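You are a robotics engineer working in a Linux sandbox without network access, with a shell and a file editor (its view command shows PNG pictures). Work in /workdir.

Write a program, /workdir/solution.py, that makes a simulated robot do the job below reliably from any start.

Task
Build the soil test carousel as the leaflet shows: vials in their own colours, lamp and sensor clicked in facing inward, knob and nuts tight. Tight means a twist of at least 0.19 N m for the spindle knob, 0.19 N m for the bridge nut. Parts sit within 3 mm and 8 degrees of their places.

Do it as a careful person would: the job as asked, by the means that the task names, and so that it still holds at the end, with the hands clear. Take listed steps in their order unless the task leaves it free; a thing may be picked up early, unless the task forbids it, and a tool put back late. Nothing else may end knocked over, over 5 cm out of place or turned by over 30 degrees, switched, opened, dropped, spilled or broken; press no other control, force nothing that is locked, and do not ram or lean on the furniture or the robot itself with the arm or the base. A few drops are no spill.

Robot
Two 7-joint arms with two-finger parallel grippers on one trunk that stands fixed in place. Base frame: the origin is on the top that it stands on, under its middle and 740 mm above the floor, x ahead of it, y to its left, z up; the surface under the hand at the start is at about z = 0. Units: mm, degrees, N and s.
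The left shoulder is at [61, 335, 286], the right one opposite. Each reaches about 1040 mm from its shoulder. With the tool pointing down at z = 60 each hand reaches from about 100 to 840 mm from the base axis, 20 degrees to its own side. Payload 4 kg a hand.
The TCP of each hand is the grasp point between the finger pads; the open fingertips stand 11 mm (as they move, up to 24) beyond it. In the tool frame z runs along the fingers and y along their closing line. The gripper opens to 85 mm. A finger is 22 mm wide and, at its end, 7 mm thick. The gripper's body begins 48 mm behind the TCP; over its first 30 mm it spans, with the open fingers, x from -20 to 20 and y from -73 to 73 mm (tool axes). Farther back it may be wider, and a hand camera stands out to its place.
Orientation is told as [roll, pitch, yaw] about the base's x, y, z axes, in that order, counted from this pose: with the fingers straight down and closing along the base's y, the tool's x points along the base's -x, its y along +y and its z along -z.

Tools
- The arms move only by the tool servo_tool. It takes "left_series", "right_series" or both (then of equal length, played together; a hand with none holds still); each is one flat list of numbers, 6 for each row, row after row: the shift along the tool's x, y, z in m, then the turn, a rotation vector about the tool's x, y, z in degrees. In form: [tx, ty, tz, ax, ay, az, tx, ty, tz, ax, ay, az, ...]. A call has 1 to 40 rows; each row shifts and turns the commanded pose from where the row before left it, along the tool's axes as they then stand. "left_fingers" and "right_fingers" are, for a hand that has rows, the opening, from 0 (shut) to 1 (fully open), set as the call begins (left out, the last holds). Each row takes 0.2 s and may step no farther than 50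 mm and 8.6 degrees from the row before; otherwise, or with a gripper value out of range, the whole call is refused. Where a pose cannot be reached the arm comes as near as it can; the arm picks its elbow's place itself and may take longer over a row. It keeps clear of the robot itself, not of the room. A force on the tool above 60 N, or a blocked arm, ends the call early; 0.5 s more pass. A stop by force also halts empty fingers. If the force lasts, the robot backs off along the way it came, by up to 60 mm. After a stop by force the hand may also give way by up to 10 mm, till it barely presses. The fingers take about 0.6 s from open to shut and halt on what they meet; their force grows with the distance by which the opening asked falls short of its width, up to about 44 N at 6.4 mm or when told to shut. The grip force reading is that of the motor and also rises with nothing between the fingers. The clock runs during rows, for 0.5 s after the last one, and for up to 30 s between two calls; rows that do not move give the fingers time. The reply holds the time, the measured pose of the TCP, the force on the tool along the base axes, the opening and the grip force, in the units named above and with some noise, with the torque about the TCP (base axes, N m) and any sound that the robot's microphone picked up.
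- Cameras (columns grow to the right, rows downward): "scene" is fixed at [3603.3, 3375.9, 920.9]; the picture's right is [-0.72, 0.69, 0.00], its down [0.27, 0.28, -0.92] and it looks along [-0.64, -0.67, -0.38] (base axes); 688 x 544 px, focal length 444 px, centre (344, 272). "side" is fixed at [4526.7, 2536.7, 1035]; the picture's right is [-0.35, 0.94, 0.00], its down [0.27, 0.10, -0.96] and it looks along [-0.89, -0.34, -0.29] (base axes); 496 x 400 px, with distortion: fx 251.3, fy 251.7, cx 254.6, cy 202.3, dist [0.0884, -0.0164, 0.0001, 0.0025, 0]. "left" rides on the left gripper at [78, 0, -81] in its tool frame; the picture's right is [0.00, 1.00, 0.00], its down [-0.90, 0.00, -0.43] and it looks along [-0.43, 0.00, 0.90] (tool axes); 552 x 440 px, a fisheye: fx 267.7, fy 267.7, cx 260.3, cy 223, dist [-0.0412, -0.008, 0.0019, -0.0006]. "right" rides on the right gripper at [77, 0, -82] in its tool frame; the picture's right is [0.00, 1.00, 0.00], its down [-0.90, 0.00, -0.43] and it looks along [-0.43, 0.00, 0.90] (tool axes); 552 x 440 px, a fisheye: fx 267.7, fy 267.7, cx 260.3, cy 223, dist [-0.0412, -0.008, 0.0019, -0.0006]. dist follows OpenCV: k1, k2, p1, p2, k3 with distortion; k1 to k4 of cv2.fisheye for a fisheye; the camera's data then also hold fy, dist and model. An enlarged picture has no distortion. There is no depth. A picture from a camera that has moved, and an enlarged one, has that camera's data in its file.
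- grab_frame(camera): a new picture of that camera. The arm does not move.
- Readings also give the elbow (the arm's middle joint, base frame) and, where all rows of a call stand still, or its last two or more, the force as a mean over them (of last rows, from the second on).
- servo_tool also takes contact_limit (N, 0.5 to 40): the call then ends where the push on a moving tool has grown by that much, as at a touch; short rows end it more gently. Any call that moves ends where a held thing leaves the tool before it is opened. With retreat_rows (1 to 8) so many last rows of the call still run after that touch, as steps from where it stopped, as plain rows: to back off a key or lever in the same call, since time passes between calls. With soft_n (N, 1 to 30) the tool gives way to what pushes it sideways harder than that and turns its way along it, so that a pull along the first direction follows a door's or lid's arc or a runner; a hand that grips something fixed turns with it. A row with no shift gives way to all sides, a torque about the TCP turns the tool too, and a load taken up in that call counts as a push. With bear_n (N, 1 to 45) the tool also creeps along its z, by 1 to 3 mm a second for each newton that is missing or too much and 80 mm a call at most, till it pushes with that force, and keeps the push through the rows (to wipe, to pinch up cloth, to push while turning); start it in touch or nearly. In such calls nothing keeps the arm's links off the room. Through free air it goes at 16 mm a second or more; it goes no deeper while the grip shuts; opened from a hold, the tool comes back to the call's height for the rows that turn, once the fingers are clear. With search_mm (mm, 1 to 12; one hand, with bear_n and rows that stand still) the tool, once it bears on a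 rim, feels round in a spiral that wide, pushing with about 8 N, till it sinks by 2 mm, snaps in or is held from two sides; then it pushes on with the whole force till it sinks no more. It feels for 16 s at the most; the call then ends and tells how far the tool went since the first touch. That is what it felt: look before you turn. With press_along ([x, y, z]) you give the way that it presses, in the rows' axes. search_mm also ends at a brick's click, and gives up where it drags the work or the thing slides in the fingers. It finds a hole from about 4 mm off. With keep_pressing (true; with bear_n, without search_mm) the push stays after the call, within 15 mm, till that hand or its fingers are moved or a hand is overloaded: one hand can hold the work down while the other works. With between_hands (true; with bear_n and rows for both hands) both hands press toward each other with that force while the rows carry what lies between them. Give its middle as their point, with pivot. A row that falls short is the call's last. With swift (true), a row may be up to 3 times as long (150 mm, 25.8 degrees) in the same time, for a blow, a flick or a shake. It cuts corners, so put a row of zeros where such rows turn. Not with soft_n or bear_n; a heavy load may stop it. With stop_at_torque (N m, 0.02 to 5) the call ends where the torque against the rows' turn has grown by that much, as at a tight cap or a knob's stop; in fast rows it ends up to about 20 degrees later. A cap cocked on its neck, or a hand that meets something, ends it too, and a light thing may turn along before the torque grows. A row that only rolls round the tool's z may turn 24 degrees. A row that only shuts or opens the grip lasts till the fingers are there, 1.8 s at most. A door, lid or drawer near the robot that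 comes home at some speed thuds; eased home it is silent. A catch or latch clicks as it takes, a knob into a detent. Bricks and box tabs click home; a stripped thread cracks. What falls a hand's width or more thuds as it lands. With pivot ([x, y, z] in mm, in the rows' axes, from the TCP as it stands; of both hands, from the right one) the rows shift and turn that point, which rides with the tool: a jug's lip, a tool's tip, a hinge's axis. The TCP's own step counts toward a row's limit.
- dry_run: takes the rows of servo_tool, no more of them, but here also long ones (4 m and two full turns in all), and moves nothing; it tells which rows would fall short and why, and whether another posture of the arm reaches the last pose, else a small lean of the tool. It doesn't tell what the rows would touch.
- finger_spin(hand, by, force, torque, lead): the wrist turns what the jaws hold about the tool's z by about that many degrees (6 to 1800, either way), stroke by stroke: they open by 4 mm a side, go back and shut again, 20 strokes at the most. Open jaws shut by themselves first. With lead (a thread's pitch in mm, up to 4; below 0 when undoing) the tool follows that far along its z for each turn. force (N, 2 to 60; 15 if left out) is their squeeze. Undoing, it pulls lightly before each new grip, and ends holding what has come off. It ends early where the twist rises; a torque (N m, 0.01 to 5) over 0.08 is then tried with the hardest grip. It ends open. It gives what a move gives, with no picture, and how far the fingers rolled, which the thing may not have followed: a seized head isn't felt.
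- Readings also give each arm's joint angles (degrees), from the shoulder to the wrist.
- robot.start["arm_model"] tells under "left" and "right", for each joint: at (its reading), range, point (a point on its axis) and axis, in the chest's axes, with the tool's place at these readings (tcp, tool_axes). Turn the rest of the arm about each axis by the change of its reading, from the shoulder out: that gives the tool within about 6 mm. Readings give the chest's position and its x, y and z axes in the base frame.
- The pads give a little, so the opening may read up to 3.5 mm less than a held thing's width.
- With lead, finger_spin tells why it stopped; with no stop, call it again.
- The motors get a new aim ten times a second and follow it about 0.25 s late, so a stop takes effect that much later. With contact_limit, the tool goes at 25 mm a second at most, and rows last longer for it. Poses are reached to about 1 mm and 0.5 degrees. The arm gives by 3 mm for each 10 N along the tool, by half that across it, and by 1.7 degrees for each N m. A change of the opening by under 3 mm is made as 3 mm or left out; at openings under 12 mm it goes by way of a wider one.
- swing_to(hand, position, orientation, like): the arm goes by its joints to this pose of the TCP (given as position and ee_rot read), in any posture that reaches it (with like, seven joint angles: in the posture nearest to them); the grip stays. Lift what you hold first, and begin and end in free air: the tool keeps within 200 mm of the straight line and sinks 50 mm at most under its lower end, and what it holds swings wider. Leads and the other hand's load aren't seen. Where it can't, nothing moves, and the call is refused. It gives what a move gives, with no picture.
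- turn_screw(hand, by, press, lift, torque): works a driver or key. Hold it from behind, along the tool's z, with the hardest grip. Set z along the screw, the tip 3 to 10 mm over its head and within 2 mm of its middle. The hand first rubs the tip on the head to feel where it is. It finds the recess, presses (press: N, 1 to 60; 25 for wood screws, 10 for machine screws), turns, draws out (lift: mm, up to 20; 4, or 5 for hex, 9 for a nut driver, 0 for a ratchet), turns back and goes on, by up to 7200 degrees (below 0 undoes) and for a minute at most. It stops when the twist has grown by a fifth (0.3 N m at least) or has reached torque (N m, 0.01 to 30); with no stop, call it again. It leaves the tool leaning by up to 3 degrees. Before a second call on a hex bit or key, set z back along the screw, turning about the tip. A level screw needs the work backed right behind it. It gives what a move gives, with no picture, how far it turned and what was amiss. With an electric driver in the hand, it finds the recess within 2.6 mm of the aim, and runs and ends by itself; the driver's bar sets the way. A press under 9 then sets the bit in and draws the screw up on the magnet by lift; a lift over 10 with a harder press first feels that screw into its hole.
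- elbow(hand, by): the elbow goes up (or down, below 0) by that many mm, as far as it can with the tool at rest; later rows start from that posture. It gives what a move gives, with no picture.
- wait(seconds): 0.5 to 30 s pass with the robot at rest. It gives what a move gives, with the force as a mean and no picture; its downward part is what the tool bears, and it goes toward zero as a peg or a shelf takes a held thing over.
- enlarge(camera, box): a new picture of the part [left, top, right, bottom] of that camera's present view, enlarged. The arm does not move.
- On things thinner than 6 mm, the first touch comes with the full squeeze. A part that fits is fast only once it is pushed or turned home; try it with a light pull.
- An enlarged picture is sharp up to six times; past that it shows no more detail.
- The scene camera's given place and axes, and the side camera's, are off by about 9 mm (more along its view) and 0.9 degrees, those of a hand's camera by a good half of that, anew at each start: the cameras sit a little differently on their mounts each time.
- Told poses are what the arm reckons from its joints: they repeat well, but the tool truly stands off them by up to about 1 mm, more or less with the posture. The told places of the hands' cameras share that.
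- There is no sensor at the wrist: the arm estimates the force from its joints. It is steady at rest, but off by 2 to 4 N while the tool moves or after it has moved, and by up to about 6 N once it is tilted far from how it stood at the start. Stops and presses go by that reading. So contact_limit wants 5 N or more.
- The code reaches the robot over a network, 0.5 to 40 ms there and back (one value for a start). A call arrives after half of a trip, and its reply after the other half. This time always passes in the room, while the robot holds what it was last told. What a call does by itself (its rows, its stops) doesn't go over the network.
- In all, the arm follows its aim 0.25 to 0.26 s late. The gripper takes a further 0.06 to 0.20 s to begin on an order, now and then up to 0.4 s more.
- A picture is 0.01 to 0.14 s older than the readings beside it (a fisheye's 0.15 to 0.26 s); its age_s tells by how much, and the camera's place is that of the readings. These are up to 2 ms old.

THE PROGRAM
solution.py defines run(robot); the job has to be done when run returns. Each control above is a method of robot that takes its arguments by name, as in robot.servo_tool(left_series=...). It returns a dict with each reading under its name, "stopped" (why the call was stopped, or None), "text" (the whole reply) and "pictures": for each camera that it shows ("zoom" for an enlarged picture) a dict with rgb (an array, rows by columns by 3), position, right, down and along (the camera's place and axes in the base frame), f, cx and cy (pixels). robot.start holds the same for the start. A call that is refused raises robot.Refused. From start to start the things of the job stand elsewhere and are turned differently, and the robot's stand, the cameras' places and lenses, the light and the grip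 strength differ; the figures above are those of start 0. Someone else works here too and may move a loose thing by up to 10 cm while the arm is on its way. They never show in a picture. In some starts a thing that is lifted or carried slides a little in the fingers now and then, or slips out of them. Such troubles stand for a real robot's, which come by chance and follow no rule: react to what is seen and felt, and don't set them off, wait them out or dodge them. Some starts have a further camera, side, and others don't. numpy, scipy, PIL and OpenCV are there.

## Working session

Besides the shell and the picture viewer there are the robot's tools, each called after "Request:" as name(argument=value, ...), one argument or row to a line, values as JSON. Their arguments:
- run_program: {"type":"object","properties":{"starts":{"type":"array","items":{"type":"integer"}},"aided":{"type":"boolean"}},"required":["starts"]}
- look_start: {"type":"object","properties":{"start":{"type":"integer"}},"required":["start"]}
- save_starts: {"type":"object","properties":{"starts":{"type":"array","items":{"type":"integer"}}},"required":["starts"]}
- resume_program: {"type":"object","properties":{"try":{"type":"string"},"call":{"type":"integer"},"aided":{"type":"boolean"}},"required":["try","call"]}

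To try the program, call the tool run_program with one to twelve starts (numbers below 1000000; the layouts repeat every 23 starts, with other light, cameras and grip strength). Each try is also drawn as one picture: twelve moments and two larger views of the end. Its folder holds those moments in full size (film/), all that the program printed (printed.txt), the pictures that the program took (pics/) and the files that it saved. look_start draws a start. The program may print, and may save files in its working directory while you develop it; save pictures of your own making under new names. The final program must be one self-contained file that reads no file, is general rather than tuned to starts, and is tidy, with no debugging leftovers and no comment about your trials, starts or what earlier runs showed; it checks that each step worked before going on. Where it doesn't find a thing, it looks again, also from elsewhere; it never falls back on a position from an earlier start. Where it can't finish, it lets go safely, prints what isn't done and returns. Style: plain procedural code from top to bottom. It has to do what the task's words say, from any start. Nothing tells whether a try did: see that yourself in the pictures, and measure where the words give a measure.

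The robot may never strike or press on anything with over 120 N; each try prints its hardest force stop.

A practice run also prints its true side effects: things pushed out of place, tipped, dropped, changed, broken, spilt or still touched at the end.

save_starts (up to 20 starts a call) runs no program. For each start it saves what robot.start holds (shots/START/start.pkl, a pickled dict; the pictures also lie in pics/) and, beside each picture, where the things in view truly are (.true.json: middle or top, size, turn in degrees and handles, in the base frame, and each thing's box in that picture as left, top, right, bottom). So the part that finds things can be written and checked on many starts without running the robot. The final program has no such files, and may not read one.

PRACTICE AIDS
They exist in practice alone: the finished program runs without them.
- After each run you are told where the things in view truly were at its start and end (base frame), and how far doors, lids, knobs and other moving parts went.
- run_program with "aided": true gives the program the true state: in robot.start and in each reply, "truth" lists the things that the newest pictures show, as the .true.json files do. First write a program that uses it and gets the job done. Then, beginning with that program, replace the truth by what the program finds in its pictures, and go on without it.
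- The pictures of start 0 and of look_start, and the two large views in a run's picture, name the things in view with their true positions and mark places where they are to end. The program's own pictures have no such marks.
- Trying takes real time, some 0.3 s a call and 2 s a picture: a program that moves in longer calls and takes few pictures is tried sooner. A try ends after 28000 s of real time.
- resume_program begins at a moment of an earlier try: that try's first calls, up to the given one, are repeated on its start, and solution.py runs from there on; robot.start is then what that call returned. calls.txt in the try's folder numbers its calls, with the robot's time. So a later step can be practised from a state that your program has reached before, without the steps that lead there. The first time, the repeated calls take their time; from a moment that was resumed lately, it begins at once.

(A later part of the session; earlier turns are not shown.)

```bash
cd /workdir; cat src/p2_motion.py src/p3_camera.py
```

```text
# ---------------------------------------------------------------- what is known

HANDS = ('left', 'right')
OTHER = dict(left='right', right='left')
SHOULDER = dict(left=np.array([60.0, 330, 286]), right=np.array([60.0, -330, 286]))
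UPPER_ARM, FOREARM, WRIST, LONGEST, SHORTEST = 420.8, 314.4, 309.5, 728.0, 265.0
OPEN = 85
MAP_CORNER, MAP_SIZE = np.array([-300, -900]), (1500, 1800)

shapes = {}   # name -> shape
places = {}   # name -> pose in the base frame, for the things whose place is known
state = {}    # the robot, its last readings, and what is known of each hand


def scene(*without):
    return [(shapes[name], pose) for name, pose in places.items() if name not in without]


def height_maps(*without):
    """The top of everything, widened a little, widened more, and widened for travel."""
    return drawn_maps(tuple((name, pose.tobytes()) for name, pose in places.items() if name not in without))


@functools.lru_cache(4)
def drawn_maps(things):
    bodies = [carried(np.frombuffer(pose).reshape(4, 4), piece['corners'])
              for name, pose in things for piece in shapes[name]['solids']]
    patches = [(float(corners[:, 2].max()), corners[:, :2]) for corners in bodies]
    tops = np.zeros(MAP_SIZE, np.float32)
    for top, corners in sorted(patches, key=lambda patch: patch[0]):
        ring = cv2.convexHull(np.int32((corners - MAP_CORNER)[:, ::-1] * 8))
        cv2.fillConvexPoly(tops, ring, top, shift=3)
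    return [cv2.dilate(tops, cv2.getStructuringElement(form, (size, size)))
            for form, size in [(cv2.MORPH_ELLIPSE, 3), (cv2.MORPH_ELLIPSE, 11), (cv2.MORPH_RECT, 61)]]


def sunk(points, tops):
    """How far the deepest of the points lies under a height map."""
    cell = (points[..., :2] + (0.5 - MAP_CORNER)).astype(int)
    under = tops[cell[..., 0].clip(0, MAP_SIZE[0] - 1), cell[..., 1].clip(0, MAP_SIZE[1] - 1)]
    return (under - points[..., 2]).max(-1)


# ---------------------------------------------------------------- reach

def tool_pose(position, heading, lean=(0, 0)):
    """The tool with its camera toward the heading and its back leaning toward the vector lean."""
    return shift(*position) @ turn([-lean[1], lean[0], 0]) @ turn(heading * Z) @ FLIP


def posture(hand, poses):
    """Tool poses as wrist distance and bearing from the shoulder, height, lean and twist."""
    x, z = poses[..., :3, 0], poses[..., :3, 2]
    wrist = poses[..., :3, 3] - WRIST * z - SHOULDER[hand]
    bearing = np.degrees(np.arctan2(wrist[..., 1], wrist[..., 0]))
    level = x + (x[..., 2] / np.maximum(1 - z[..., 2], 1e-6))[..., None] * (z - Z)
    twist = wrapped(np.degrees(np.arctan2(level[..., 1], level[..., 0])) - bearing)
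    lean = -unit(z[..., :2]) * angle_between(z, -Z)[..., None]
    return np.stack([length(wrist[..., :2]), bearing, poses[..., 2, 3], lean[..., 0], lean[..., 1], twist], -1)


def posed(hand, stance):
    """The tool pose of a posture, drawn in where the arm is too short for it."""
    distance, bearing, height, lean_x, lean_y, twist = stance
    pose = tool_pose([0, 0, height], bearing + twist, (lean_x, lean_y))
    rise = height - WRIST * pose[2, 2] - SHOULDER[hand][2]
    distance = min(distance, math.sqrt(max(LONGEST ** 2 - rise ** 2, 0)))
    pose[:2, 3] = (SHOULDER[hand] + turn(bearing * Z)[:3, 0] * distance + WRIST * pose[:3, 2])[:2]
    return pose


def strain(hand, poses):
    """How awkward each tool pose is for the arm; infinite out of reach."""
    z = poses[:, :3, 2]
    wrist = poses[:, :3, 3] - WRIST * z - SHOULDER[hand]
    span, way = length(wrist), unit(wrist)
    out = (UPPER_ARM ** 2 - FOREARM ** 2 + span ** 2) / (2 * span)
    elbow = way * out[:, None] + unit(Z - way * way[:, 2:]) * np.sqrt((UPPER_ARM ** 2 - out ** 2).clip(0))[:, None]
    bend = angle_between(wrist - elbow, z)
    stance = posture(hand, poses)
    lean, twist = length(stance[:, 3:5]), np.abs(stance[:, 5])
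    cost = ((span - 690).clip(0) / 40 + (bend - 100).clip(0) / 15 + (20 - bend).clip(0) / 10
            + (twist - 110).clip(0) / 50 + (lean / 45) ** 2)
    fits = (span < LONGEST) & (span > SHORTEST) & (stance[:, 0] > 170) & (bend < 113) & (twist < 160) & (lean < 62)
    return np.where(fits & (np.abs(stance[:, 1]) < 115), cost, np.inf)


# ---------------------------------------------------------------- moving

def reading(hand, name):
    return np.array(state['reply'][f'{hand}_{name}'], float)


def told(hand):
    pose = shift(*reading(hand, 'position'))
    pose[:3, :3] = Rotation.from_euler('xyz', reading(hand, 'ee_rot'), degrees=True).as_matrix() @ np.diag([-1, 1, -1])
    return pose


def apart(a, b):
    """The distance and the angle between two poses."""
    return length(a[:3, 3] - b[:3, 3]), length(turn_of(inverse(a) @ b))


def rows_through(start, poses, step, swing=8.0):
    rows = []
    for goal in poses:
        distance, angle = apart(start, goal)
        count = math.ceil(max(distance / step, angle / swing) - 1e-3)
        move, spin = goal[:3, 3] - start[:3, 3], turn_of(inverse(start) @ goal)
        for k in range(count):
            axes = (start @ turn(spin * k / count))[:3, :3]
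            rows.append([*(move @ axes / count / 1000), *(spin / count)])
        start = goal
    return rows


def glide(hand, poses, step=40.0, opening=None, rest=0, **options):
    """Moves straight from pose to pose, then rests for some rows. Tells whether it got there."""
    arm = state[hand]
    rows = rows_through(arm['aim'], poses, step) + [[0.0] * 6] * rest
    if opening is not None:
        options[f'{hand}_fingers'] = opening / OPEN
    whole = True
    for first in range(0, len(rows), 40):
        series = [float(value) for row in rows[first:first + 40] for value in row]
        state['reply'] = state['robot'].servo_tool(**{f'{hand}_series': series}, **options)
        if state['reply']['stopped'] or 'out of reach' in state['reply']['text']:
            whole = False
            break
    goal, now = (poses[-1] if poses else arm['aim']), told(hand)
    distance, angle = apart(goal, now)
    arrived = whole and distance < 4 and angle < 3
    if arrived and 'bear_n' not in options:
        trust = 0.0 if 'contact_limit' in options or not poses else 0.25
        arm['aim'] = between(goal, now, trust)
    else:
        arm['aim'] = now
    return arrived


def between(a, b, share):
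    pose = a @ turn(turn_of(inverse(a) @ b) * share)
    pose[:3, 3] += (b[:3, 3] - a[:3, 3]) * share
    return pose


def settle(hand, goal, point=(0, 0, 0), within=0.3):
    """Corrects the last fraction of a millimetre at a point that rides with the tool."""
    for _ in range(4):
        miss = carried(goal, point) - carried(told(hand), point)
        if length(miss[:2]) < within and abs(miss[2]) < 2 * within:
            return
        glide(hand, [shift(*0.8 * miss) @ state[hand]['aim']], rest=1)


def route(hand, goal, load=()):
    """Poses that lead over everything to the goal; load is the points of what the hand holds."""
    start = state[hand]['aim']
    first, last = posture(hand, start), posture(hand, goal)
    joint = reading(hand, 'joint angles')[6] * (1 if hand == 'right' else -1)
    first[5] += 360 * round((joint - first[5]) / 360)
    change = last - first
    far = math.hypot(change[0], math.radians(change[1]) * max(first[0], last[0])) + 5 * length(change[3:5])
    count = math.ceil(max(far / 35, (abs(change[1] + change[5]) + length(change[3:5])) / 7.5, 1))
    stances = np.linspace(first, last, count + 1)
    form = hand_shape(OPEN)
    points = np.vstack([form['fingers'][::8], form['body'][::8], [[0, 0, 25]], *load])
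    tops = height_maps()[2]
    for _ in range(3):
        stances[:, 2] += (sunk(carried(np.array([posed(hand, s) for s in stances]), points), tops) + 15).clip(0)
        stances[:, 2] = np.minimum(np.maximum.accumulate(stances[:, 2]), np.maximum.accumulate(stances[::-1, 2])[::-1])
    return [posed(hand, stance) for stance in stances] + [goal]


def travel(hand, goal, opening=None, load=()):
    """Takes the hand over everything to the goal, with the other hand out of its way."""
    park(OTHER[hand])
    poses = route(hand, goal, load)
    samples = [poses[i] for i in np.unique(np.linspace(0, len(poses) - 1, 14).round().astype(int))]
    rows = rows_through(state[hand]['aim'], samples, 4000, 170)
    if rows:
        trial = state['robot'].dry_run(**{f'{hand}_series': [float(value) for row in rows for value in row]})
        if 'fall short' in trial['text']:
            return False
    state[hand]['parked'] = False
    return glide(hand, poses, 45, opening, rest=1)


def park(hand):
    """Lifts the hand away to its own side."""
    side = 1 if hand == 'left' else -1
    if not state[hand]['parked']:
        goal = tool_pose(SHOULDER[hand] + [130, 330 * side, 30], 30 * side)
        state[hand]['parked'] = glide(hand, route(hand, goal), 45)


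# ---------------------------------------------------------------- pictures

def camera_pose(picture):
    pose = shift(*picture['position'])
    pose[:3, :3] = Rotation.from_matrix(np.array([picture['right'], picture['down'], picture['along']]).T).as_matrix()
    return pose


def eye_of(view):
    """Where the camera of a view really stood."""
    return view['pose'] @ state[view['hand']]['mount']


def pixels(view, points):
    local = carried(inverse(eye_of(view)), points)
    if 'dist' in view:
        radius = np.maximum(length(local[..., :2]), 1e-9)
        angle = np.arctan2(radius, local[..., 2])
        scale = angle * np.polyval([*view['dist'][::-1], 1], angle ** 2) / radius
    else:
        scale = 1 / np.maximum(local[..., 2], 1e-3)
    return local[..., :2] * (view['f'] * scale)[..., None] + [view['cx'], view['cy']]


def sampled(image, spots):
    """The image at the given pixels, zero outside it."""
    flat = np.float32(spots.reshape(-1, 2).clip(-9, 9999))
    grid = np.resize(flat, (len(flat) // 1024 + 1, 1024, 2))
    values = cv2.remap(image, grid, None, cv2.INTER_LINEAR)
    return values.reshape(-1, *image.shape[2:])[:len(flat)].reshape(*spots.shape[:-1], *image.shape[2:])


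def in_frame(view, spots, margin=2):
    height, width = view['rgb'].shape[:2]
    return ((spots > margin) & (spots < [width - 1 - margin, height - 1 - margin])).all(-1)


def view_of(hand, picture):
    view = {key: picture[key] for key in ('rgb', 'f', 'cx', 'cy')}
    if picture.get('model') == 'fisheye':
        view['dist'] = picture['dist']
    view.update(hand=hand, pose=camera_pose(picture), tool=told(hand), maps={},
                opening=min(OPEN, max(0, round(float(reading(hand, 'width'))))))
    return view


def snap(hand, centre, half):
    """An enlarged picture of the space within half of the centre."""
    lens = state[hand]['lens']
    whole = dict(lens, pose=told(hand) @ inverse(lens['tool']) @ lens['pose'])
    eye = eye_of(whole)
    middle = pixels(whole, centre)
    radius = max(46, lens['f'] * math.atan2(half, length(centre - eye[:3, 3])))
    size = lens['rgb'].shape[1::-1]
    middle = middle.clip(40, np.array(size) - 40)
    box = [*np.maximum(middle - radius, 0), *np.minimum(middle + radius, size)]
    reply = state['robot'].enlarge(camera=hand, box=[int(round(value)) for value in box])
    return view_of(hand, reply['pictures']['zoom'])


def viewpoints(hand, centre, distance):
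    """Tool poses from which the camera sees the centre clear of the fingers, and their costs."""
    home = unit((SHOULDER[hand] - centre)[:2])
    leans = [(0, 0), *(22 * turn(k * 45 * Z)[:2, 0] for k in range(8)), 35 * home, 50 * home]
    poses = np.array([tool_pose(centre, heading, lean) @ shift(-35, 0, 81 - distance)
                      for lean in leans for heading in range(0, 360, 30)])
    form = hand_shape(OPEN)
    points = np.vstack([form['fingers'][::8], form['body'][::8]])
    free = sunk(carried(poses, points), height_maps()[2]) < -15
    return poses, np.where(free, strain(hand, poses), np.inf)


def look(hands, centre, half, distance, earlier=(), wish=None):
    """A picture of a place, from a side unlike those of the earlier views; None out of reach."""
    choices = []
    for hand in hands:
        poses, costs = viewpoints(hand, centre, distance)
        for pose, cost in zip(poses[np.isfinite(costs)], costs[np.isfinite(costs)]):
            eye = carried(pose, [78, 0, -81])
            cost += 1.5 * state[hand]['parked'] + apart(pose, state[hand]['aim'])[1] / 400
            for view in earlier:
                cost += 3 * max(0, 1 - angle_between(eye - centre, view['pose'][:3, 3] - centre) / 45) ** 2
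                cost += max(0, 1 - angle_between(pose[:3, 0], view['tool'][:3, 0]) / 120) * (view['hand'] == hand)
            choices.append((cost + (wish(eye) if wish else 0), len(choices), hand, pose))
    for _, _, hand, pose in sorted(choices)[:6]:
        if travel(hand, pose, OPEN):
            return snap(hand, centre, half)
    return None


# ---------------------------------------------------------------- finding the kit

def kit_guess(views):
    """The kit's pose from wide pictures, by the blue mat on the green table, and how well it matches."""
    cell, reach = 6, 1300
    axis = np.arange(-reach, reach + 1, cell)
    ground = np.stack([*np.meshgrid(axis, axis, indexing='ij'), np.full((len(axis),) * 2, MAT_TOP)], -1)
    signs, seen = np.zeros((*ground.shape[:2], 2), np.float32), np.zeros(ground.shape[:2], np.float32)
    for view in views:
        spots = pixels(view, ground)
        rgb = sampled(np.float32(view['rgb']), spots)
        red, green, blue = np.moveaxis(np.log(rgb + 8), -1, 0)
        way = unit(ground - view['pose'][:3, 3])
        good = (rgb.max(-1) > 60) & (rgb[..., 0] < 250) & (way[..., 2] < -0.4) & in_frame(view, spots)
        mat = ((blue - red - 0.04) / 0.08).clip(-1, 1) * (green - blue < 0.1) - (green - blue >= 0.1)
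        wood = ((red - blue - 0.3) / 0.15).clip(0, 1)
        signs += np.stack([mat, wood], -1) * good[..., None]
        seen += good
    signs /= np.maximum(seen, 1)[..., None]

    x, y = np.meshgrid(*[np.arange(-450, 451, cell)] * 2, indexing='ij')
    def inside(a, b, middle_x, middle_y=0):
        return (np.abs(x - middle_x) < a) & (np.abs(y - middle_y) < b)
    racks = sum(inside(19, 19, a, b) for a in (67.5, 127.5) for b in (150, 205, 260))
    mat = 2.0 * inside(155, 352, 12.5) - inside(195, 392, 12.5) - 2 * inside(75, 97.5, -4) - 2 * racks
    pattern = np.float32(np.stack([mat, 4 * racks], -1))
    best = (-np.inf, None)
    for angle in range(0, 360, 3):
        spin = cv2.getRotationMatrix2D((75, 75), angle, 1)
        match = cv2.matchTemplate(signs, cv2.warpAffine(pattern, spin, x.shape), cv2.TM_CCORR)
        _, score, _, (column, row) = cv2.minMaxLoc(match)
        if score > best[0]:
            best = (score, shift(axis[row + 75], axis[column + 75]) @ turn(angle * Z))
    return best[1], best[0] / np.abs(mat).sum()
```

```bash
cd /workdir; cat src/p4_vision.py src/p5_search.py
```

```text
# ---------------------------------------------------------------- colours

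PALETTE = [  # hue, saturation and brightness under a plain camera, each with its spread
    ('mat', 207, 3, 0.28, 0.035, 0.53, 0.20), ('mat', 209, 5, 0.30, 0.05, 0.33, 0.30),
    ('table', 104, 6, 0.27, 0.03, 0.54, 0.20), ('table', 108, 8, 0.29, 0.04, 0.33, 0.30),
    ('wood', 34, 3, 0.48, 0.06, 0.65, 0.30),
    ('red', 3, 5, 0.74, 0.12, 0.55, 0.45), ('orange', 23, 3.5, 0.80, 0.12, 0.58, 0.45),
    ('yellow', 42, 3.5, 0.78, 0.12, 0.62, 0.45), ('green', 127, 8, 0.58, 0.14, 0.38, 0.50),
    ('teal', 175, 7, 0.58, 0.13, 0.42, 0.45), ('blue', 214, 4, 0.60, 0.13, 0.36, 0.50),
    ('purple', 280, 10, 0.44, 0.13, 0.36, 0.50), ('brass', 42, 4, 0.62, 0.12, 0.45, 0.50),
    ('red', 5, 4, 0.62, 0.12, 0.82, 0.25), ('orange', 25, 3, 0.65, 0.11, 0.88, 0.25),
    ('yellow', 44, 3, 0.64, 0.11, 0.90, 0.25), ('green', 118, 8, 0.42, 0.09, 0.63, 0.25),
    ('blue', 215, 4, 0.40, 0.11, 0.64, 0.25), ('purple', 286, 9, 0.32, 0.09, 0.62, 0.25),
    ('black', 38, 9, 0.17, 0.05, 0.25, 0.45), ('white', 40, 8, 0.18, 0.06, 0.70, 0.28),
    ('steel', 40, 14, 0.13, 0.06, 0.58, 0.35), ('steel', 200, 16, 0.12, 0.07, 0.42, 0.25)]
GROUND = ('mat', 'table', 'wood')
NEUTRAL = ('black', 'white', 'steel')


def colour_tables(views):
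    """For one camera, how likely each pixel value shows each colour; the mat tells its exposure and cast."""
    points = carried(places['board'], [[x, y, MAT_TOP] for x in range(-130, 160, 9) for y in range(-340, 340, 9)])
    seen = np.vstack([sampled(view['rgb'], pixels(view, points[in_sight(view, points, scene())])) for view in views])
    gain = np.median(seen[seen[:, 2] >= seen[:, 0]], 0) / [0.385, 0.467, 0.535]
    noise = RANDOM.standard_t(6, (150000, 3))
    density = {}
    for colour, *figures in PALETTE:
        hue, saturation, brightness = (noise * figures[1::2]).T
        hsv = np.c_[(figures[0] + hue) % 360, (figures[2] + saturation).clip(0, 1), figures[4] * np.exp(brightness)]
        cells = (cv2.cvtColor(np.float32([hsv]), cv2.COLOR_HSV2RGB)[0] * gain / 4).clip(0, 63).astype(int)
        counts = np.bincount(cells @ [4096, 64, 1], minlength=64 ** 3).reshape(64, 64, 64)
        density[colour] = density.get(colour, 0) + gaussian_filter(np.float32(counts), 0.7).ravel()
    rivals = {colour: counts * (1 if colour in GROUND else 0.03 if colour in NEUTRAL else 0.2)
              for colour, counts in density.items()}
    total = sum(rivals.values()) + 0.05
    return {colour: counts / (counts + total - rivals[colour]) for colour, counts in density.items()}


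def chance(view, colour):
    """For each pixel, how likely it shows that colour."""
    maps = view['maps']
    if 'cells' not in maps:
        maps['cells'] = (cv2.GaussianBlur(view['rgb'], (0, 0), 0.8) // 4).astype(np.int32) @ np.int32([4096, 64, 1])
    if colour not in maps:
        maps[colour] = state[view['hand']]['colours'][colour][maps['cells']]
    return maps[colour]


def tones(view):
    """The picture as brightness and two colour differences."""
    if 'tones' not in view['maps']:
        mix = np.float32([[0.3, 0.3, 0.3], [0.8, -0.8, 0], [0.4, 0.4, -0.8]])
        view['maps']['tones'] = cv2.transform(cv2.GaussianBlur(np.float32(view['rgb']), (0, 0), 0.8), mix)
    return view['maps']['tones']


# ---------------------------------------------------------------- measuring by edges

def in_sight(view, points, others):
    """Which points a view shows, with the other things and the hand's own fingers in the way."""
    shown = in_frame(view, pixels(view, points), 4)
    blockers = [*others, (hand_shape(view['opening']), view['tool'])]
    shown[shown] = ~hidden(points[shown], eye_of(view)[:3, 3], blockers)
    return shown


def visible_edges(view, form, pose, others, rough=False):
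    """The edges that a view shows: points and outward ways in the thing's frame, and the colour inside."""
    point, run, first, second, into_first, into_second = form['edges'].transpose(1, 0, 2)
    sight = unit(carried(inverse(pose), eye_of(view)[:3, 3]) - point)
    a, b = (first * sight).sum(1), (second * sight).sum(1)
    border = (a > 0) != (b > 0)
    crease = (np.minimum(a, b) > 0.2) & ((first * second).sum(1) < 0.5)
    grazed = border & ~(first.any(1) & second.any(1)) & (np.maximum(a, b) < 0.25)
    wanted = border & (form['edge_colour'] != 'any') if rough else border | crease
    keep = np.flatnonzero(wanted & ~grazed & (length(np.cross(run, sight)) > 0.3))
    keep = keep[in_sight(view, carried(pose, point[keep]), [(form, pose), *others])]
    across = unit(np.cross(run, sight))
    across *= -np.sign((across * np.where((a > 0)[:, None], into_first, into_second)).sum(1))[:, None]
    return point[keep], across[keep], np.where(border, form['edge_colour'], 'any')[keep]


def edge_misses(view, pose, edges, reach):
    """For each edge point: where it is, its outward way, how far out the picture has the edge, and a weight."""
    points, across, colours = carried(pose, edges[0]), edges[1] @ pose[:3, :3].T, edges[2]
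    eye = eye_of(view)
    grain = float(np.median((points - eye[:3, 3]) @ eye[:3, 2])) / view['f']
    reach = max(reach, 2.5 * grain)
    step = max(0.7 * grain, reach / 14)
    count = math.ceil(reach / step) + 3
    offsets = np.arange(-count, count + 1) * step
    spots = pixels(view, points[:, None] + offsets[:, None] * across[:, None])
    profile = sampled(tones(view), spots)
    slope = length(profile[:, 2:] - profile[:, :-2]) * (in_frame(view, spots[:, 2:]) & in_frame(view, spots[:, :-2]))
    left, middle, right = slope[:, 1:-3], slope[:, 2:-2], slope[:, 3:-1]
    fitting = np.zeros_like(middle)
    for colour in set(colours) - {'any'}:
        likely = sampled(chance(view, colour), spots[colours == colour])
        inner, outer = likely[:, :-6] + likely[:, 1:-5], likely[:, 6:] + likely[:, 5:-1]
        fitting[colours == colour] = ((inner - outer) / 2).clip(0)
    strength = middle ** 2 / (middle ** 2 + 7 ** 2) * (middle >= left) * (middle > right)
    merit = strength * (0.3 + fitting) * (1 + 0.15 * np.log1p(middle)) * np.exp(-(offsets[3:-3] / reach) ** 2)
    pick = np.arange(len(points)), merit.argmax(1)
    bend = np.minimum(left[pick] - 2 * middle[pick] + right[pick], -1e-6)
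    miss = offsets[3:-3][pick[1]] + step * (0.5 * (left[pick] - right[pick]) / bend).clip(-1, 1)
    return points, across, miss, strength[pick] * (0.4 + 0.6 * fitting[pick]), grain


def robust_step(rows, misses, weights, scales, slack, drift):
    """The step that best explains the misses, with the whole drift from the first guess held near slack."""
    step = np.zeros(len(slack))
    for _ in range(4):
        trust = weights / (1 + ((misses - rows @ step) / scales) ** 2) ** 2
        step = np.linalg.solve(rows.T @ (rows * trust[:, None]) + np.diag(slack ** -2.0),
                               rows.T @ (trust * misses) - drift / slack ** 2)
    return step


def edge_rows(view, pose, edges, reach, pivot):
    """One view's part of a fit: how a step of the thing about the pivot moves each edge, and the misses."""
    points, across, miss, strength, grain = edge_misses(view, pose, edges, reach)
    weight = strength * min(1, 100 / len(points)) / (0.2 ** 2 + (0.5 * grain) ** 2)
    scale = np.full(len(points), max(0.5 * reach, 1.2 * grain))
    return np.c_[across, np.cross(points - pivot, across)], miss, weight, scale, strength


def fitted(form, pose, views, others, reaches=(3, 2, 1.5, 1, 0.7), slack=(8, 8, 8, 25, 25, 25), axes=STILL):
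    """The pose at which the thing's edges lie on those in the views; slack is along and about the axes.

    Also gives how many of its edge points an average view bears out, and how many it should show.
    """
    frame = np.kron(np.eye(2), axes[:3, :3])
    slack = np.r_[slack[:3], np.radians(slack[3:]), [0.6 if len(views) > 1 else 0.001] * 3 * len(views)]
    drift, borne, count = np.zeros(len(slack)), 0.0, 0
    for turn_number, reach in enumerate(reaches):
        if turn_number % 2 == 0:
            edges = [visible_edges(view, form, pose, others, reach > 4) for view in views]
        pivot, parts = carried(pose, form['centre']), []
        for view, seen, offset, own in zip(views, edges, drift[6:].reshape(-1, 3), np.eye(len(views))):
            if len(seen[0]):
                moves, *rest = edge_rows(view, shift(*offset) @ pose, seen, reach, pivot)
                parts.append((np.c_[moves @ frame, np.kron(own, moves[:, :3])], *rest))
        if not parts:
            break
        rows, misses, weights, scales, strengths = (np.concatenate(column) for column in zip(*parts))
        step = robust_step(rows, misses, weights, scales, slack, drift)
        drift += step
        pose = nudged(pose, frame @ step[:6], pivot)
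        borne, count = np.sqrt(strengths) @ np.exp(-((misses - rows @ step) / (1.3 * scales)) ** 2), len(misses)
    return pose, borne / len(views), count / len(views)


def calibrate(views):
    """Finds the board, the plate and how each camera sits on its mount, all together."""
    names = ('board', 'plate')
    slack = np.r_[[30, 30, 0.01, 1e-5, 1e-5, 0.1] * 2, [5, 5, 10, 0.015, 0.015, 0.015] * 2]
    drift = np.zeros(len(slack))
    for turn_number, reach in enumerate((24, 18, 14, 10, 7, 5, 3, 2, 1.5, 1, 0.8, 0.8)):
        if turn_number % 4 == 0:
            edges = {(i, name): visible_edges(view, shapes[name], places[name], scene(name))
                     for i, view in enumerate(views) for name in names}
        parts = []
        for (i, name), seen in edges.items():
            if len(seen[0]):
                view, pivot = views[i], places[name][:3, 3]
                moves, *rest = edge_rows(view, places[name], seen, reach, pivot)
                eye = eye_of(view)
                swings = moves[:, 3:] + np.cross(pivot - eye[:3, 3], moves[:, :3])
                rows = np.zeros((len(moves), 4, 6))
                rows[:, names.index(name)] = moves
                rows[:, 2 + HANDS.index(view['hand'])] = -np.c_[moves[:, :3] @ eye[:3, :3], swings @ eye[:3, :3]]
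                parts.append((rows.reshape(len(moves), -1), *rest[:3]))
        step = robust_step(*(np.concatenate(column) for column in zip(*parts)), slack, drift)
        drift += step
        for name, move in zip(names, step.reshape(4, 6)):
            places[name] = nudged(places[name], move, places[name][:3, 3])
        for hand, move in zip(HANDS, step.reshape(4, 6)[2:]):
            state[hand]['mount'] = state[hand]['mount'] @ nudged(STILL, move, np.zeros(3))
    places['surroundings'] = places['board']


# ---------------------------------------------------------------- finding the parts

def account_for(view, things, afresh=False):
    """Notes which pixels of a view the ground and the things explain, and which the things may hide."""
    if afresh:
        spots = np.int32(pixels(view, mat_rim(view)).round())
        mat = cv2.fillPoly(np.zeros(view['rgb'].shape[:2], np.uint8), [spots], 1)
        view['known'] = np.max([chance(view, 'wood'), chance(view, 'mat') * cv2.dilate(mat, np.ones((9, 9))),
                                chance(view, 'table') * (1 - cv2.erode(mat, np.ones((9, 9))))], 0)
        view['covered'] = np.zeros(mat.shape, bool)
        things = [*things, (hand_shape(view['opening']), view['tool'])]
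    eye, masks = eye_of(view), {}
    for form, pose in things:
        for piece in form['solids']:
            corners = carried(pose, piece['corners'])
            ahead = (corners - eye[:3, 3]) @ eye[:3, 2] > 15
            if ahead.sum() > 2 and piece['colour'] not in ('any', *GROUND):
                mask = masks.setdefault(piece['colour'], np.zeros(view['known'].shape, np.uint8))
                cv2.fillConvexPoly(mask, cv2.convexHull(np.int32(pixels(view, corners[ahead]).round())), 1)
    for colour, mask in masks.items():
        mask = cv2.dilate(mask, np.ones((5, 5)))
        for alike in NEUTRAL if colour in NEUTRAL else [colour]:
            view['known'] = np.maximum(view['known'], chance(view, alike) * mask)
        view['covered'] |= mask > 0


def mat_rim(view):
    """The part of the mat's rim that lies ahead of the camera."""
    corners = carried(places['board'] @ shift(12.5, 0, MAT_TOP), np.c_[oblong(156, 356), np.zeros(4)])
    rim = np.linspace(corners, np.roll(corners, -1, 0), 30, axis=1).reshape(-1, 3)
    eye = eye_of(view)
    return rim + eye[:3, 2] * (15 - (rim - eye[:3, 3]) @ eye[:3, 2]).clip(0)[:, None]


def gain(view, colour):
    """For each pixel, how much better that colour would explain it; steel may mirror anything."""
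    better = chance(view, colour) - view['known']
    return np.where(view['covered'] | (colour == 'steel'), better.clip(-0.25), better)


def candidates(form, views, middle, reach):
    """The likeliest places for a thing within reach of the middle, by its colour in all the views."""
    cell = 5
    axes = [np.arange(-half, half + 1, cell) for half in reach]
    ground = carried(middle, np.stack(np.meshgrid(*axes, [0], indexing='ij'), -1).reshape(-1, 3))
    heights = (8, 18, 30, 44, 60, 80, 105)
    votes, count = np.zeros((2, len(heights), len(ground)), np.float32)
    points = np.array([ground * [1, 1, 0] + height * Z for height in heights])
    for view in views:
        spots = pixels(view, points)
        weight = in_frame(view, spots) * (300 / length(points - view['pose'][:3, 3])) ** 2
        votes += sampled(gain(view, form['key']).clip(-0.5), spots) * weight
        count += weight
    votes *= sunk(points[:, :, None], height_maps(*set(places) - {'surroundings', 'robot'})[1]) < 0
    votes = (votes / (count + 0.7)).reshape(len(heights), len(axes[0]), -1)
    votes = gaussian_filter(votes.clip(0), (0.5, *[min(form['radius'], 30) / cell / 4] * 2)).ravel()
    points, found = points.reshape(-1, 3), []
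    while len(found) < 4 and votes.max() > 0.04:
        found.append(points[votes.argmax()])
        votes[length((points - found[-1]) * [1, 1, 0.5]) < 10 + 0.6 * form['radius']] = 0
    return found


def colour_scores(form, poses, views, gains, ground, count=150):
    """For each pose, the area in mm2 that it explains in an average view, and the area that it takes up."""
    pick = np.flatnonzero(form['skin_colour'] != 'any')
    share = max(1, len(pick) / count)
    pick = pick[np.arange(0, len(pick) - 0.5, share).astype(int)]
    points = carried(poses, form['skin'][pick, 0])
    normals = form['skin'][pick, 1] @ np.swapaxes(poses[:, :3, :3], 1, 2)
    layers = np.searchsorted(colours_of(form), form['skin_colour'][pick])
    scores, areas = np.zeros((2, len(poses)))
    for view, maps in zip(views, gains):
        spots = pixels(view, points)
        facing = (normals * unit(eye_of(view)[:3, 3] - points)).sum(-1).clip(0) * in_frame(view, spots)
        column, row = np.moveaxis((spots + 0.5).clip(0, np.array(maps.shape[:0:-1]) - 1).astype(int), -1, 0)
        scores += (facing * maps[layers, row, column]) @ form['skin_area'][pick]
        areas += facing @ form['skin_area'][pick]
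    floor, tops = ground
    scores -= 0.03 * areas * ((sunk(points, floor) - 1.5).clip(0) + (-sunk(points, tops) - 3).clip(0))
    return scores * share / len(views), areas * share / len(views)


def colours_of(form):
    return sorted(set(form['skin_colour']) - {'any'})


def jittered(form, poses, millimetres, degrees):
    """Each pose shifted and turned about the thing's centre by chance."""
    centres = carried(poses, form['centre'][None])[:, 0]
    turns = Rotation.from_rotvec(RANDOM.normal(0, degrees, (len(poses), 3)), degrees=True).as_matrix()
    moved = poses.copy()
    moved[:, :3, :3] = turns @ poses[:, :3, :3]
    moved[:, :3, 3] = centres + RANDOM.normal(0, millimetres, centres.shape) - moved[:, :3, :3] @ form['centre']
    return moved


def levelled(form, pose):
    """The nearest pose in which the thing's axis is plumb."""
    axis = pose[:3, 2] * math.copysign(1, pose[2, 2])
    step = np.r_[0, 0, 0, unit(np.cross(axis, Z)) * math.radians(angle_between(axis, Z))]
    return nudged(pose, step, carried(pose, form['centre']))


def twins(form, pose):
    """The poses in which a thing fills nearly the same space, in a group for each side that may be up."""
    centre, sector = shift(*form['centre']), 360 // form['sides']
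    return [np.array([pose @ centre @ flip @ turn((angle + spin) * Z) @ inverse(centre)
                      for spin in ([0] if form['round'] else range(-sector // 2, sector // 2, 5))])
            for flip in ([STILL] if form['flips'] else [STILL, FLIP]) for angle in range(0, 360, sector)]


def unlike(form, a, b):
    """The angle by which two poses of a thing differ in a way that matters."""
    tilt = angle_between(a[:3, 2], b[:3, 2])
    if form['flips']:
        return min(tilt, 180 - tilt)
    return tilt if form['round'] else apart(a, b)[1]


def climbed(form, poses, views, gains, ground, stages, swing=70):
    """The pose that explains most, reached by trial and error from the best of the given ones."""
    scores = colour_scores(form, poses, views, gains, ground, 150 if len(poses) > 100 else 1000)[0]
    for keep, millimetres in stages:
        poses = poses[np.argsort(-scores)[:keep]]
        litter = min(48, 192 // len(poses))
        young = jittered(form, np.repeat(poses, litter, 0), millimetres, millimetres * swing / form['radius'])
        young[::litter] = poses
        scores = colour_scores(form, young, views, gains, ground)[0].reshape(len(poses), litter)
        poses, scores = young[scores.argmax(1) + litter * np.arange(len(poses))], scores.max(1)
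    return poses[scores.argmax()], scores.max()


def clearest(views, centre, count):
    """The views that show a place largest."""
    views = [view for view in views if in_frame(view, pixels(view, centre), 8)]
    return sorted(views, key=lambda view: length(view['pose'][:3, 3] - centre) / view['f'])[:count]


def mouth_evidence(form, pose, views, others):
    """Above zero where the pictures show the open end dark inside, and the shut end even."""
    evidence = 0.0
    radius, height = form['mouth']
    ring = np.c_[circle(radius), np.full(len(circle(radius)), height + 0.3)]
    for sign, end in zip((1, -1), twins(form, pose)):
        rim, inside = carried(end[0], ring), carried(end[0], ring * [0.6, 0.6, 1])
        for view in views:
            facing = unit(eye_of(view)[:3, 3] - rim.mean(0)) @ end[0, :3, 2]
            if facing > 0.25 and in_sight(view, rim, others).mean() > 0.7:
                outer, inner = (sampled(tones(view), pixels(view, points))[:, 0] + 5 for points in (rim, inside))
                evidence += sign * facing * (np.clip(np.log(np.median(outer) / np.quantile(inner, 0.3)), 0, 0.4) - 0.17)
    return evidence


def search(name, centres, views, hint=None):
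    """A part near one of the centres: its pose, how well it matches, and its lead over its best twin."""
    form, others = shapes[name], scene(name, 'surroundings')
    ground = height_maps(*set(places) - {'surroundings', 'robot'})[0], height_maps(name)[0]
    rough = []
    for centre in centres:
        near = clearest(views, centre, 5)
        if len(near) < 2:
            continue
        evidence = near, [np.array([gain(view, colour) for colour in colours_of(form)]) for view in near], ground
        seeds = np.array([shift(*centre) @ turn(heading * Z) @ turn(tilt * X) @ turn(spin * Z) @ shift(*-form['centre'])
                          for heading in range(0, 360, 15) for tilt, spin in
                          [(0, 0), (0, 7), (180, 0), (45, 0), (90, 0), (90, 90), (90, 180), (90, 270)]])
        seeds = jittered(form, np.repeat(seeds, 2, 0), 2 + form['radius'] / 12, 4)
        stages = [(24, 4), (24, 3), (16, 2.5), (12, 2), (8, 1.5), (4, 1), (2, 0.7)]
        rough.append((*climbed(form, seeds, *evidence, stages), evidence))
        if hint is not None and centre is centres[0]:
            rough.append((*climbed(form, hint[None], *evidence, [(1, 1)], 0), evidence))
    results = []
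    reaches = [reach for reach in (12, 8, 6, 4.5) if reach < form['radius'] / 6] + [3, 2, 1.5, 1, 0.7]
    bar = 0.6 * max([25] + [score for _, score, _ in rough])
    for pose, _, evidence in [entry for entry in rough if entry[1] > bar]:
        starts = [(twin, 70) for twin in twins(form, pose)]
        starts += [(twin, 0) for twin in twins(form, levelled(form, pose))]
        for start, swing in starts:
            twin, score = climbed(form, start, *evidence, [(1, 2.5), (1, 1.5), (1, 0.7)], swing)
            if score > bar:
                slack = (8, 8, 8, 25, 25, 25) if swing else (8, 8, 8, 0.01, 0.01, 25)
                twin, borne, count = fitted(form, twin, evidence[0], others, reaches, slack)
                score, area = np.ravel(colour_scores(form, twin[None], *evidence, 1000))
                merit = score / 25 + borne - (0.4 if swing else 0.37) * count
                merit += 60 * mouth_evidence(form, twin, evidence[0], others) if form['mouth'] else 0
                results.append((merit, twin, score / area, borne / max(count, 1)))
    if not results:
        return None, (0, 0), 0.0
    merit, pose, *match = max(results, key=lambda result: result[0])
    return pose, match, merit - max([result[0] for result in results if unlike(form, result[1], pose) > 40] + [-99])
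```

```bash
cd /workdir; cat dev/x8.py; cat dev/offline.py; cat dev/t6.py; cat dev/t14.py
```

```text
import pickle
def run(robot):
    state.update(robot=robot, reply=robot.start)
    for hand in HANDS:
        state[hand] = dict(mount=STILL, aim=told(hand), parked=False)
        state[hand]['lens'] = view_of(hand, robot.start['pictures'][hand])
    shapes.update(board=board_shape(), plate=plate_shape(), surroundings=surroundings_shape())
    kit, match = kit_guess([state[hand]['lens'] for hand in HANDS])
    places.update(board=kit, plate=kit, surroundings=kit)
    log = dict(kit=kit, views=[], truth=list(robot.start['truth']))
    dry = robot.dry_run
    def dry_run(**kw):
        rep = dry(**kw)
        if 'fall short' in rep['text']: print('DRY', rep['text'][:200], file=open('dry.txt', 'a'))
        return rep
    more = []
    def enlarge(**kw):
        rep = robot.enlarge(**kw)
        more.extend(rep['truth'])
        return rep
    state['robot'] = type('R', (), dict(dry_run=staticmethod(dry_run), servo_tool=staticmethod(robot.servo_tool), enlarge=staticmethod(enlarge)))
    def keep(view, tag):
        if view is None:
            print('none', tag); return []
        if state['reply']['stopped'] or 'out of reach' in state['reply']['text']: print(tag, state['reply']['text'][-200:])
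        log['views'].append(dict(view, rgb=cv2.imencode('.png', view['rgb'])[1], tag=tag))
        return [view]
    def nearer(p): return min(HANDS, key=lambda h: length(p - SHOULDER[h]))
    for hand in HANDS:
        seen = []
        for k in range(4):
            seen += keep(look([hand], carried(kit, [0, 0, 26]), 120, 240, seen), 'plate')
        for y in (-360, -180, 0, 180, 360):
            c = carried(kit, [35, y, 20])
            if nearer(c) == hand:
                seen = []
                for k in range(2):
                    seen += keep(look([hand], c, 215, 340, seen), 'survey')
    T = {}
    for t in robot.start['truth'] + robot.grab_frame(camera='scene')['truth'] + more:
        T[t['name'] + ('' if t['name'] not in ('long spacer', 'bridge nut') else str(int(carried(inverse(kit), t['centre'])[1] > 0)))] = t
    log['truth'] = T
    for name, t in sorted(T.items(), key=lambda kv: kv[1]['centre'][1]):
        c = np.array(t['centre']); seen = []
        if name == 'payload base': continue
        for k in range(2):
            seen += keep(look([nearer(c)], c, max(t['size']) / 2 + 22, 205, seen), name)
    pickle.dump(log, open('log.pkl', 'wb'))
    import time
    print(len(T), state['reply']['time_s'], round(time.process_time()))
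import sys, pickle, glob, json, time, os
for f in sorted(glob.glob('/workdir/src/p*.py')): exec(compile(open(f).read(), f, 'exec'))
def truth_kit(s):
    T=[]
    for f in glob.glob(f'/workdir/shots/{s%23}/pics/*.true.json'): T+=json.load(open(f))['things']
    b=[t for t in T if t['name']=='funnel bridge'][0]
    return shift(*b['centre'][:2])@turn((b['yaw']-90)*Z)@shift(12.5,-228)
def sheet(ims,out='/workdir/pics/m.png',width=2200):
    rows=[[]]
    for i in ims:
        if sum(k.shape[1] for k in rows[-1])+i.shape[1]>width: rows.append([])
        rows[-1].append(i)
    W=np.zeros((sum(max(k.shape[0] for k in r) for r in rows),width,3),np.uint8);y=0
    for r in rows:
        x=0
        for k in r: W[y:y+k.shape[0],x:x+k.shape[1]]=k;x+=k.shape[1]
        y+=max(k.shape[0] for k in r)
    cv2.imwrite(out,W[...,::-1])
def load(d):
    L=pickle.load(open(d+'/log.pkl','rb'))
    for v in L['views']: v['rgb']=cv2.imdecode(v['rgb'],1); v['maps']={}
    return L
DATA=sorted(glob.glob('/workdir/runs/011_*')+glob.glob('/workdir/runs/012_*'),key=lambda d:int(d.split('start')[1]))
def setup(L):
    for h in HANDS: state[h]=dict(mount=STILL)
    places.clear()
    shapes.update(board=board_shape(), plate=plate_shape(), surroundings=surroundings_shape(), robot=robot_shape())
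    places.update(robot=STILL,board=L['kit'],plate=L['kit'],surroundings=L['kit'])
    for h in HANDS: state[h]['colours']=colour_tables([v for v in L['views'] if v['hand']==h and v['tag'] in ('plate','survey')])
def overlay(view,things,scale=1.0,others=None,crop=None):
    im=cv2.resize(view['rgb'],None,fx=scale,fy=scale,interpolation=cv2.INTER_CUBIC if scale>1 else cv2.INTER_AREA)
    for form,pose in things:
        e=visible_edges(view,form,pose,[t for t in things if t[0] is not form] if others is None else others)
        for u in pixels(view,carried(pose,e[0])): cv2.circle(im,tuple(np.round(((u+.5)*scale-.5)*16).astype(int)),14,(255,0,255),-1,cv2.LINE_AA,4)
    return im
def brief(p): return np.r_[p[:3,3],turn_of(p)].round(2)
np.set_printoptions(suppress=True,linewidth=200)
NAMES={'spindle bearing':'bearing','vial carousel':'carousel','spindle knob':'knob','test lamp':'lamp','colour sensor':'sensor','long spacer0':'spacer 1','long spacer1':'spacer 2','funnel bridge':'bridge','feed funnel':'funnel','bridge nut0':'nut 1','bridge nut1':'nut 2',**{c+' vial':c+' vial' for c in RING_ANGLE}}
def part_shapes():
    shapes.update({'bearing':bearing_shape(),'carousel':carousel_shape(),'knob':nut_shape('red'),'lamp':module_shape('yellow'),'sensor':module_shape('teal'),'bridge':bridge_shape(),'funnel':funnel_shape()})
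    shapes.update({c+' vial':vial_shape(c) for c in RING_ANGLE})
    for k in '12': shapes['nut '+k]=nut_shape('black'); shapes['spacer '+k]=spacer_shape()
def calibrated(d):
    C=pickle.load(open('/workdir/dev/cal.pkl','rb')); L=load(d); setup(L); places.update(C[d][0]); part_shapes()
    for h in HANDS: state[h]['mount']=C[d][1][h]
    return L
exec(open('/workdir/dev/offline.py').read())
ORDER=['carousel','funnel','lamp','sensor','bridge']+[c+' vial' for c in RING_ANGLE]+['knob','bearing','nut 1','nut 2','spacer 1','spacer 2']
for d in [d for d in DATA if d.split('start')[1] in sys.argv[1:]]:
    s=int(d.split('start')[1]); L=calibrated(d); t0=time.time()
    V=[v for v in L['views'] if v['tag'] in('plate','survey')]
    for v in V: account_for(v,scene(),True)
    out=[]
    for n in ORDER:
        f=shapes[n]; t=time.time()
        c=candidates(f,V,places['board']@shift(35),(215,500)); t1=time.time()
        p,m,lead=search(n,c,V)
        if p is None: out.append(f'{n}: NONE'); continue
        places[n]=p
        for v in V: account_for(v,[(f,p)])
        T=min((t for k,t in L['truth'].items() if NAMES.get(k,'x').rstrip('12')==n.rstrip('12')),key=lambda t:length(t['centre']-carried(p,f['centre'])),default=dict(centre=np.zeros(3),tilt=0))
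        tilt=angle_between(p[:3,2],Z)
        yaw=wrapped(np.degrees(np.arctan2(p[1,0],p[0,0]))-T.get('yaw',0)+90)
        if n=='carousel' and abs(yaw)>3: print('yaw',yaw)
        if 'nut' in n and m[1]>.5 and length(carried(p,f['centre'])-T['centre'])>50: continue
        if length(carried(p,f['centre'])-T['centre'])>5 or abs(tilt-T['tilt'])>8 and not f['flips']: print(s,f'{n:12s}',len(c),(carried(p,f['centre'])-T['centre']).round(1),round(tilt),T['tilt'],np.round(m,2),round(lead,1),round(t1-t,1),round(time.time()-t1,1))
    print(s,out,round(time.time()-t0))
    pickle.dump(dict(places),open(f'dev/survey{s}.pkl','wb'))
    if len(sys.argv)==2: sheet([overlay(v,[(shapes[n],places[n]) for n in ORDER if n in places],1.32,[]) for v in V if v['tag']=='survey'][:9])
exec(open('/workdir/dev/offline.py').read())
for d in [d for d in DATA if d.split('start')[1] in sys.argv[1:]]:
    s=int(d.split('start')[1]); L=calibrated(d); places.update({k:v for k,v in pickle.load(open(f'dev/survey{s}.pkl','rb')).items()}); R={}
    corr=places['board']@inverse(truth_kit(s))
    for tag,T in L['truth'].items():
        if tag not in NAMES: continue
        n=NAMES[tag]; f=shapes[n]; V=[v for v in L['views'] if v['tag']==tag]; c=carried(corr,T['centre'])
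        if n[-1] in '12': n=min([n[:-1]+'1',n[:-1]+'2'],key=lambda k:length(places[k][:3,3]-c))
        if len(V)<2: print(s,n,'no views'); continue
        for v in V: account_for(v,scene(n),True)
        p,m,lead=search(n,[carried(places[n],f['centre'])],V,places[n])
        if p is None: print(s,n,'NONE'); continue
        e=carried(p,f['centre'])-c; tilt=angle_between(p[:3,2],Z); dt=tilt-T['tilt']
        if f['flips']: dt=min(abs(dt),abs(180-tilt-T['tilt']))
        yaw=wrapped(np.degrees(np.arctan2(p[1,0],p[0,0]))-T['yaw']+90) if n=='carousel' else 0
        R[n]=(tag,p,e,dt,m,lead,T['tilt'])
        if length(e)>3 or abs(dt)>3 or abs(yaw)>2 or m[1]<.45 or lead<3: print(s,f'{n:12s}',e.round(1),round(tilt),T['tilt'],round(yaw),np.round(m,2),round(lead,1))
    pickle.dump(R,open(f'dev/close{s}.pkl','wb'))
```

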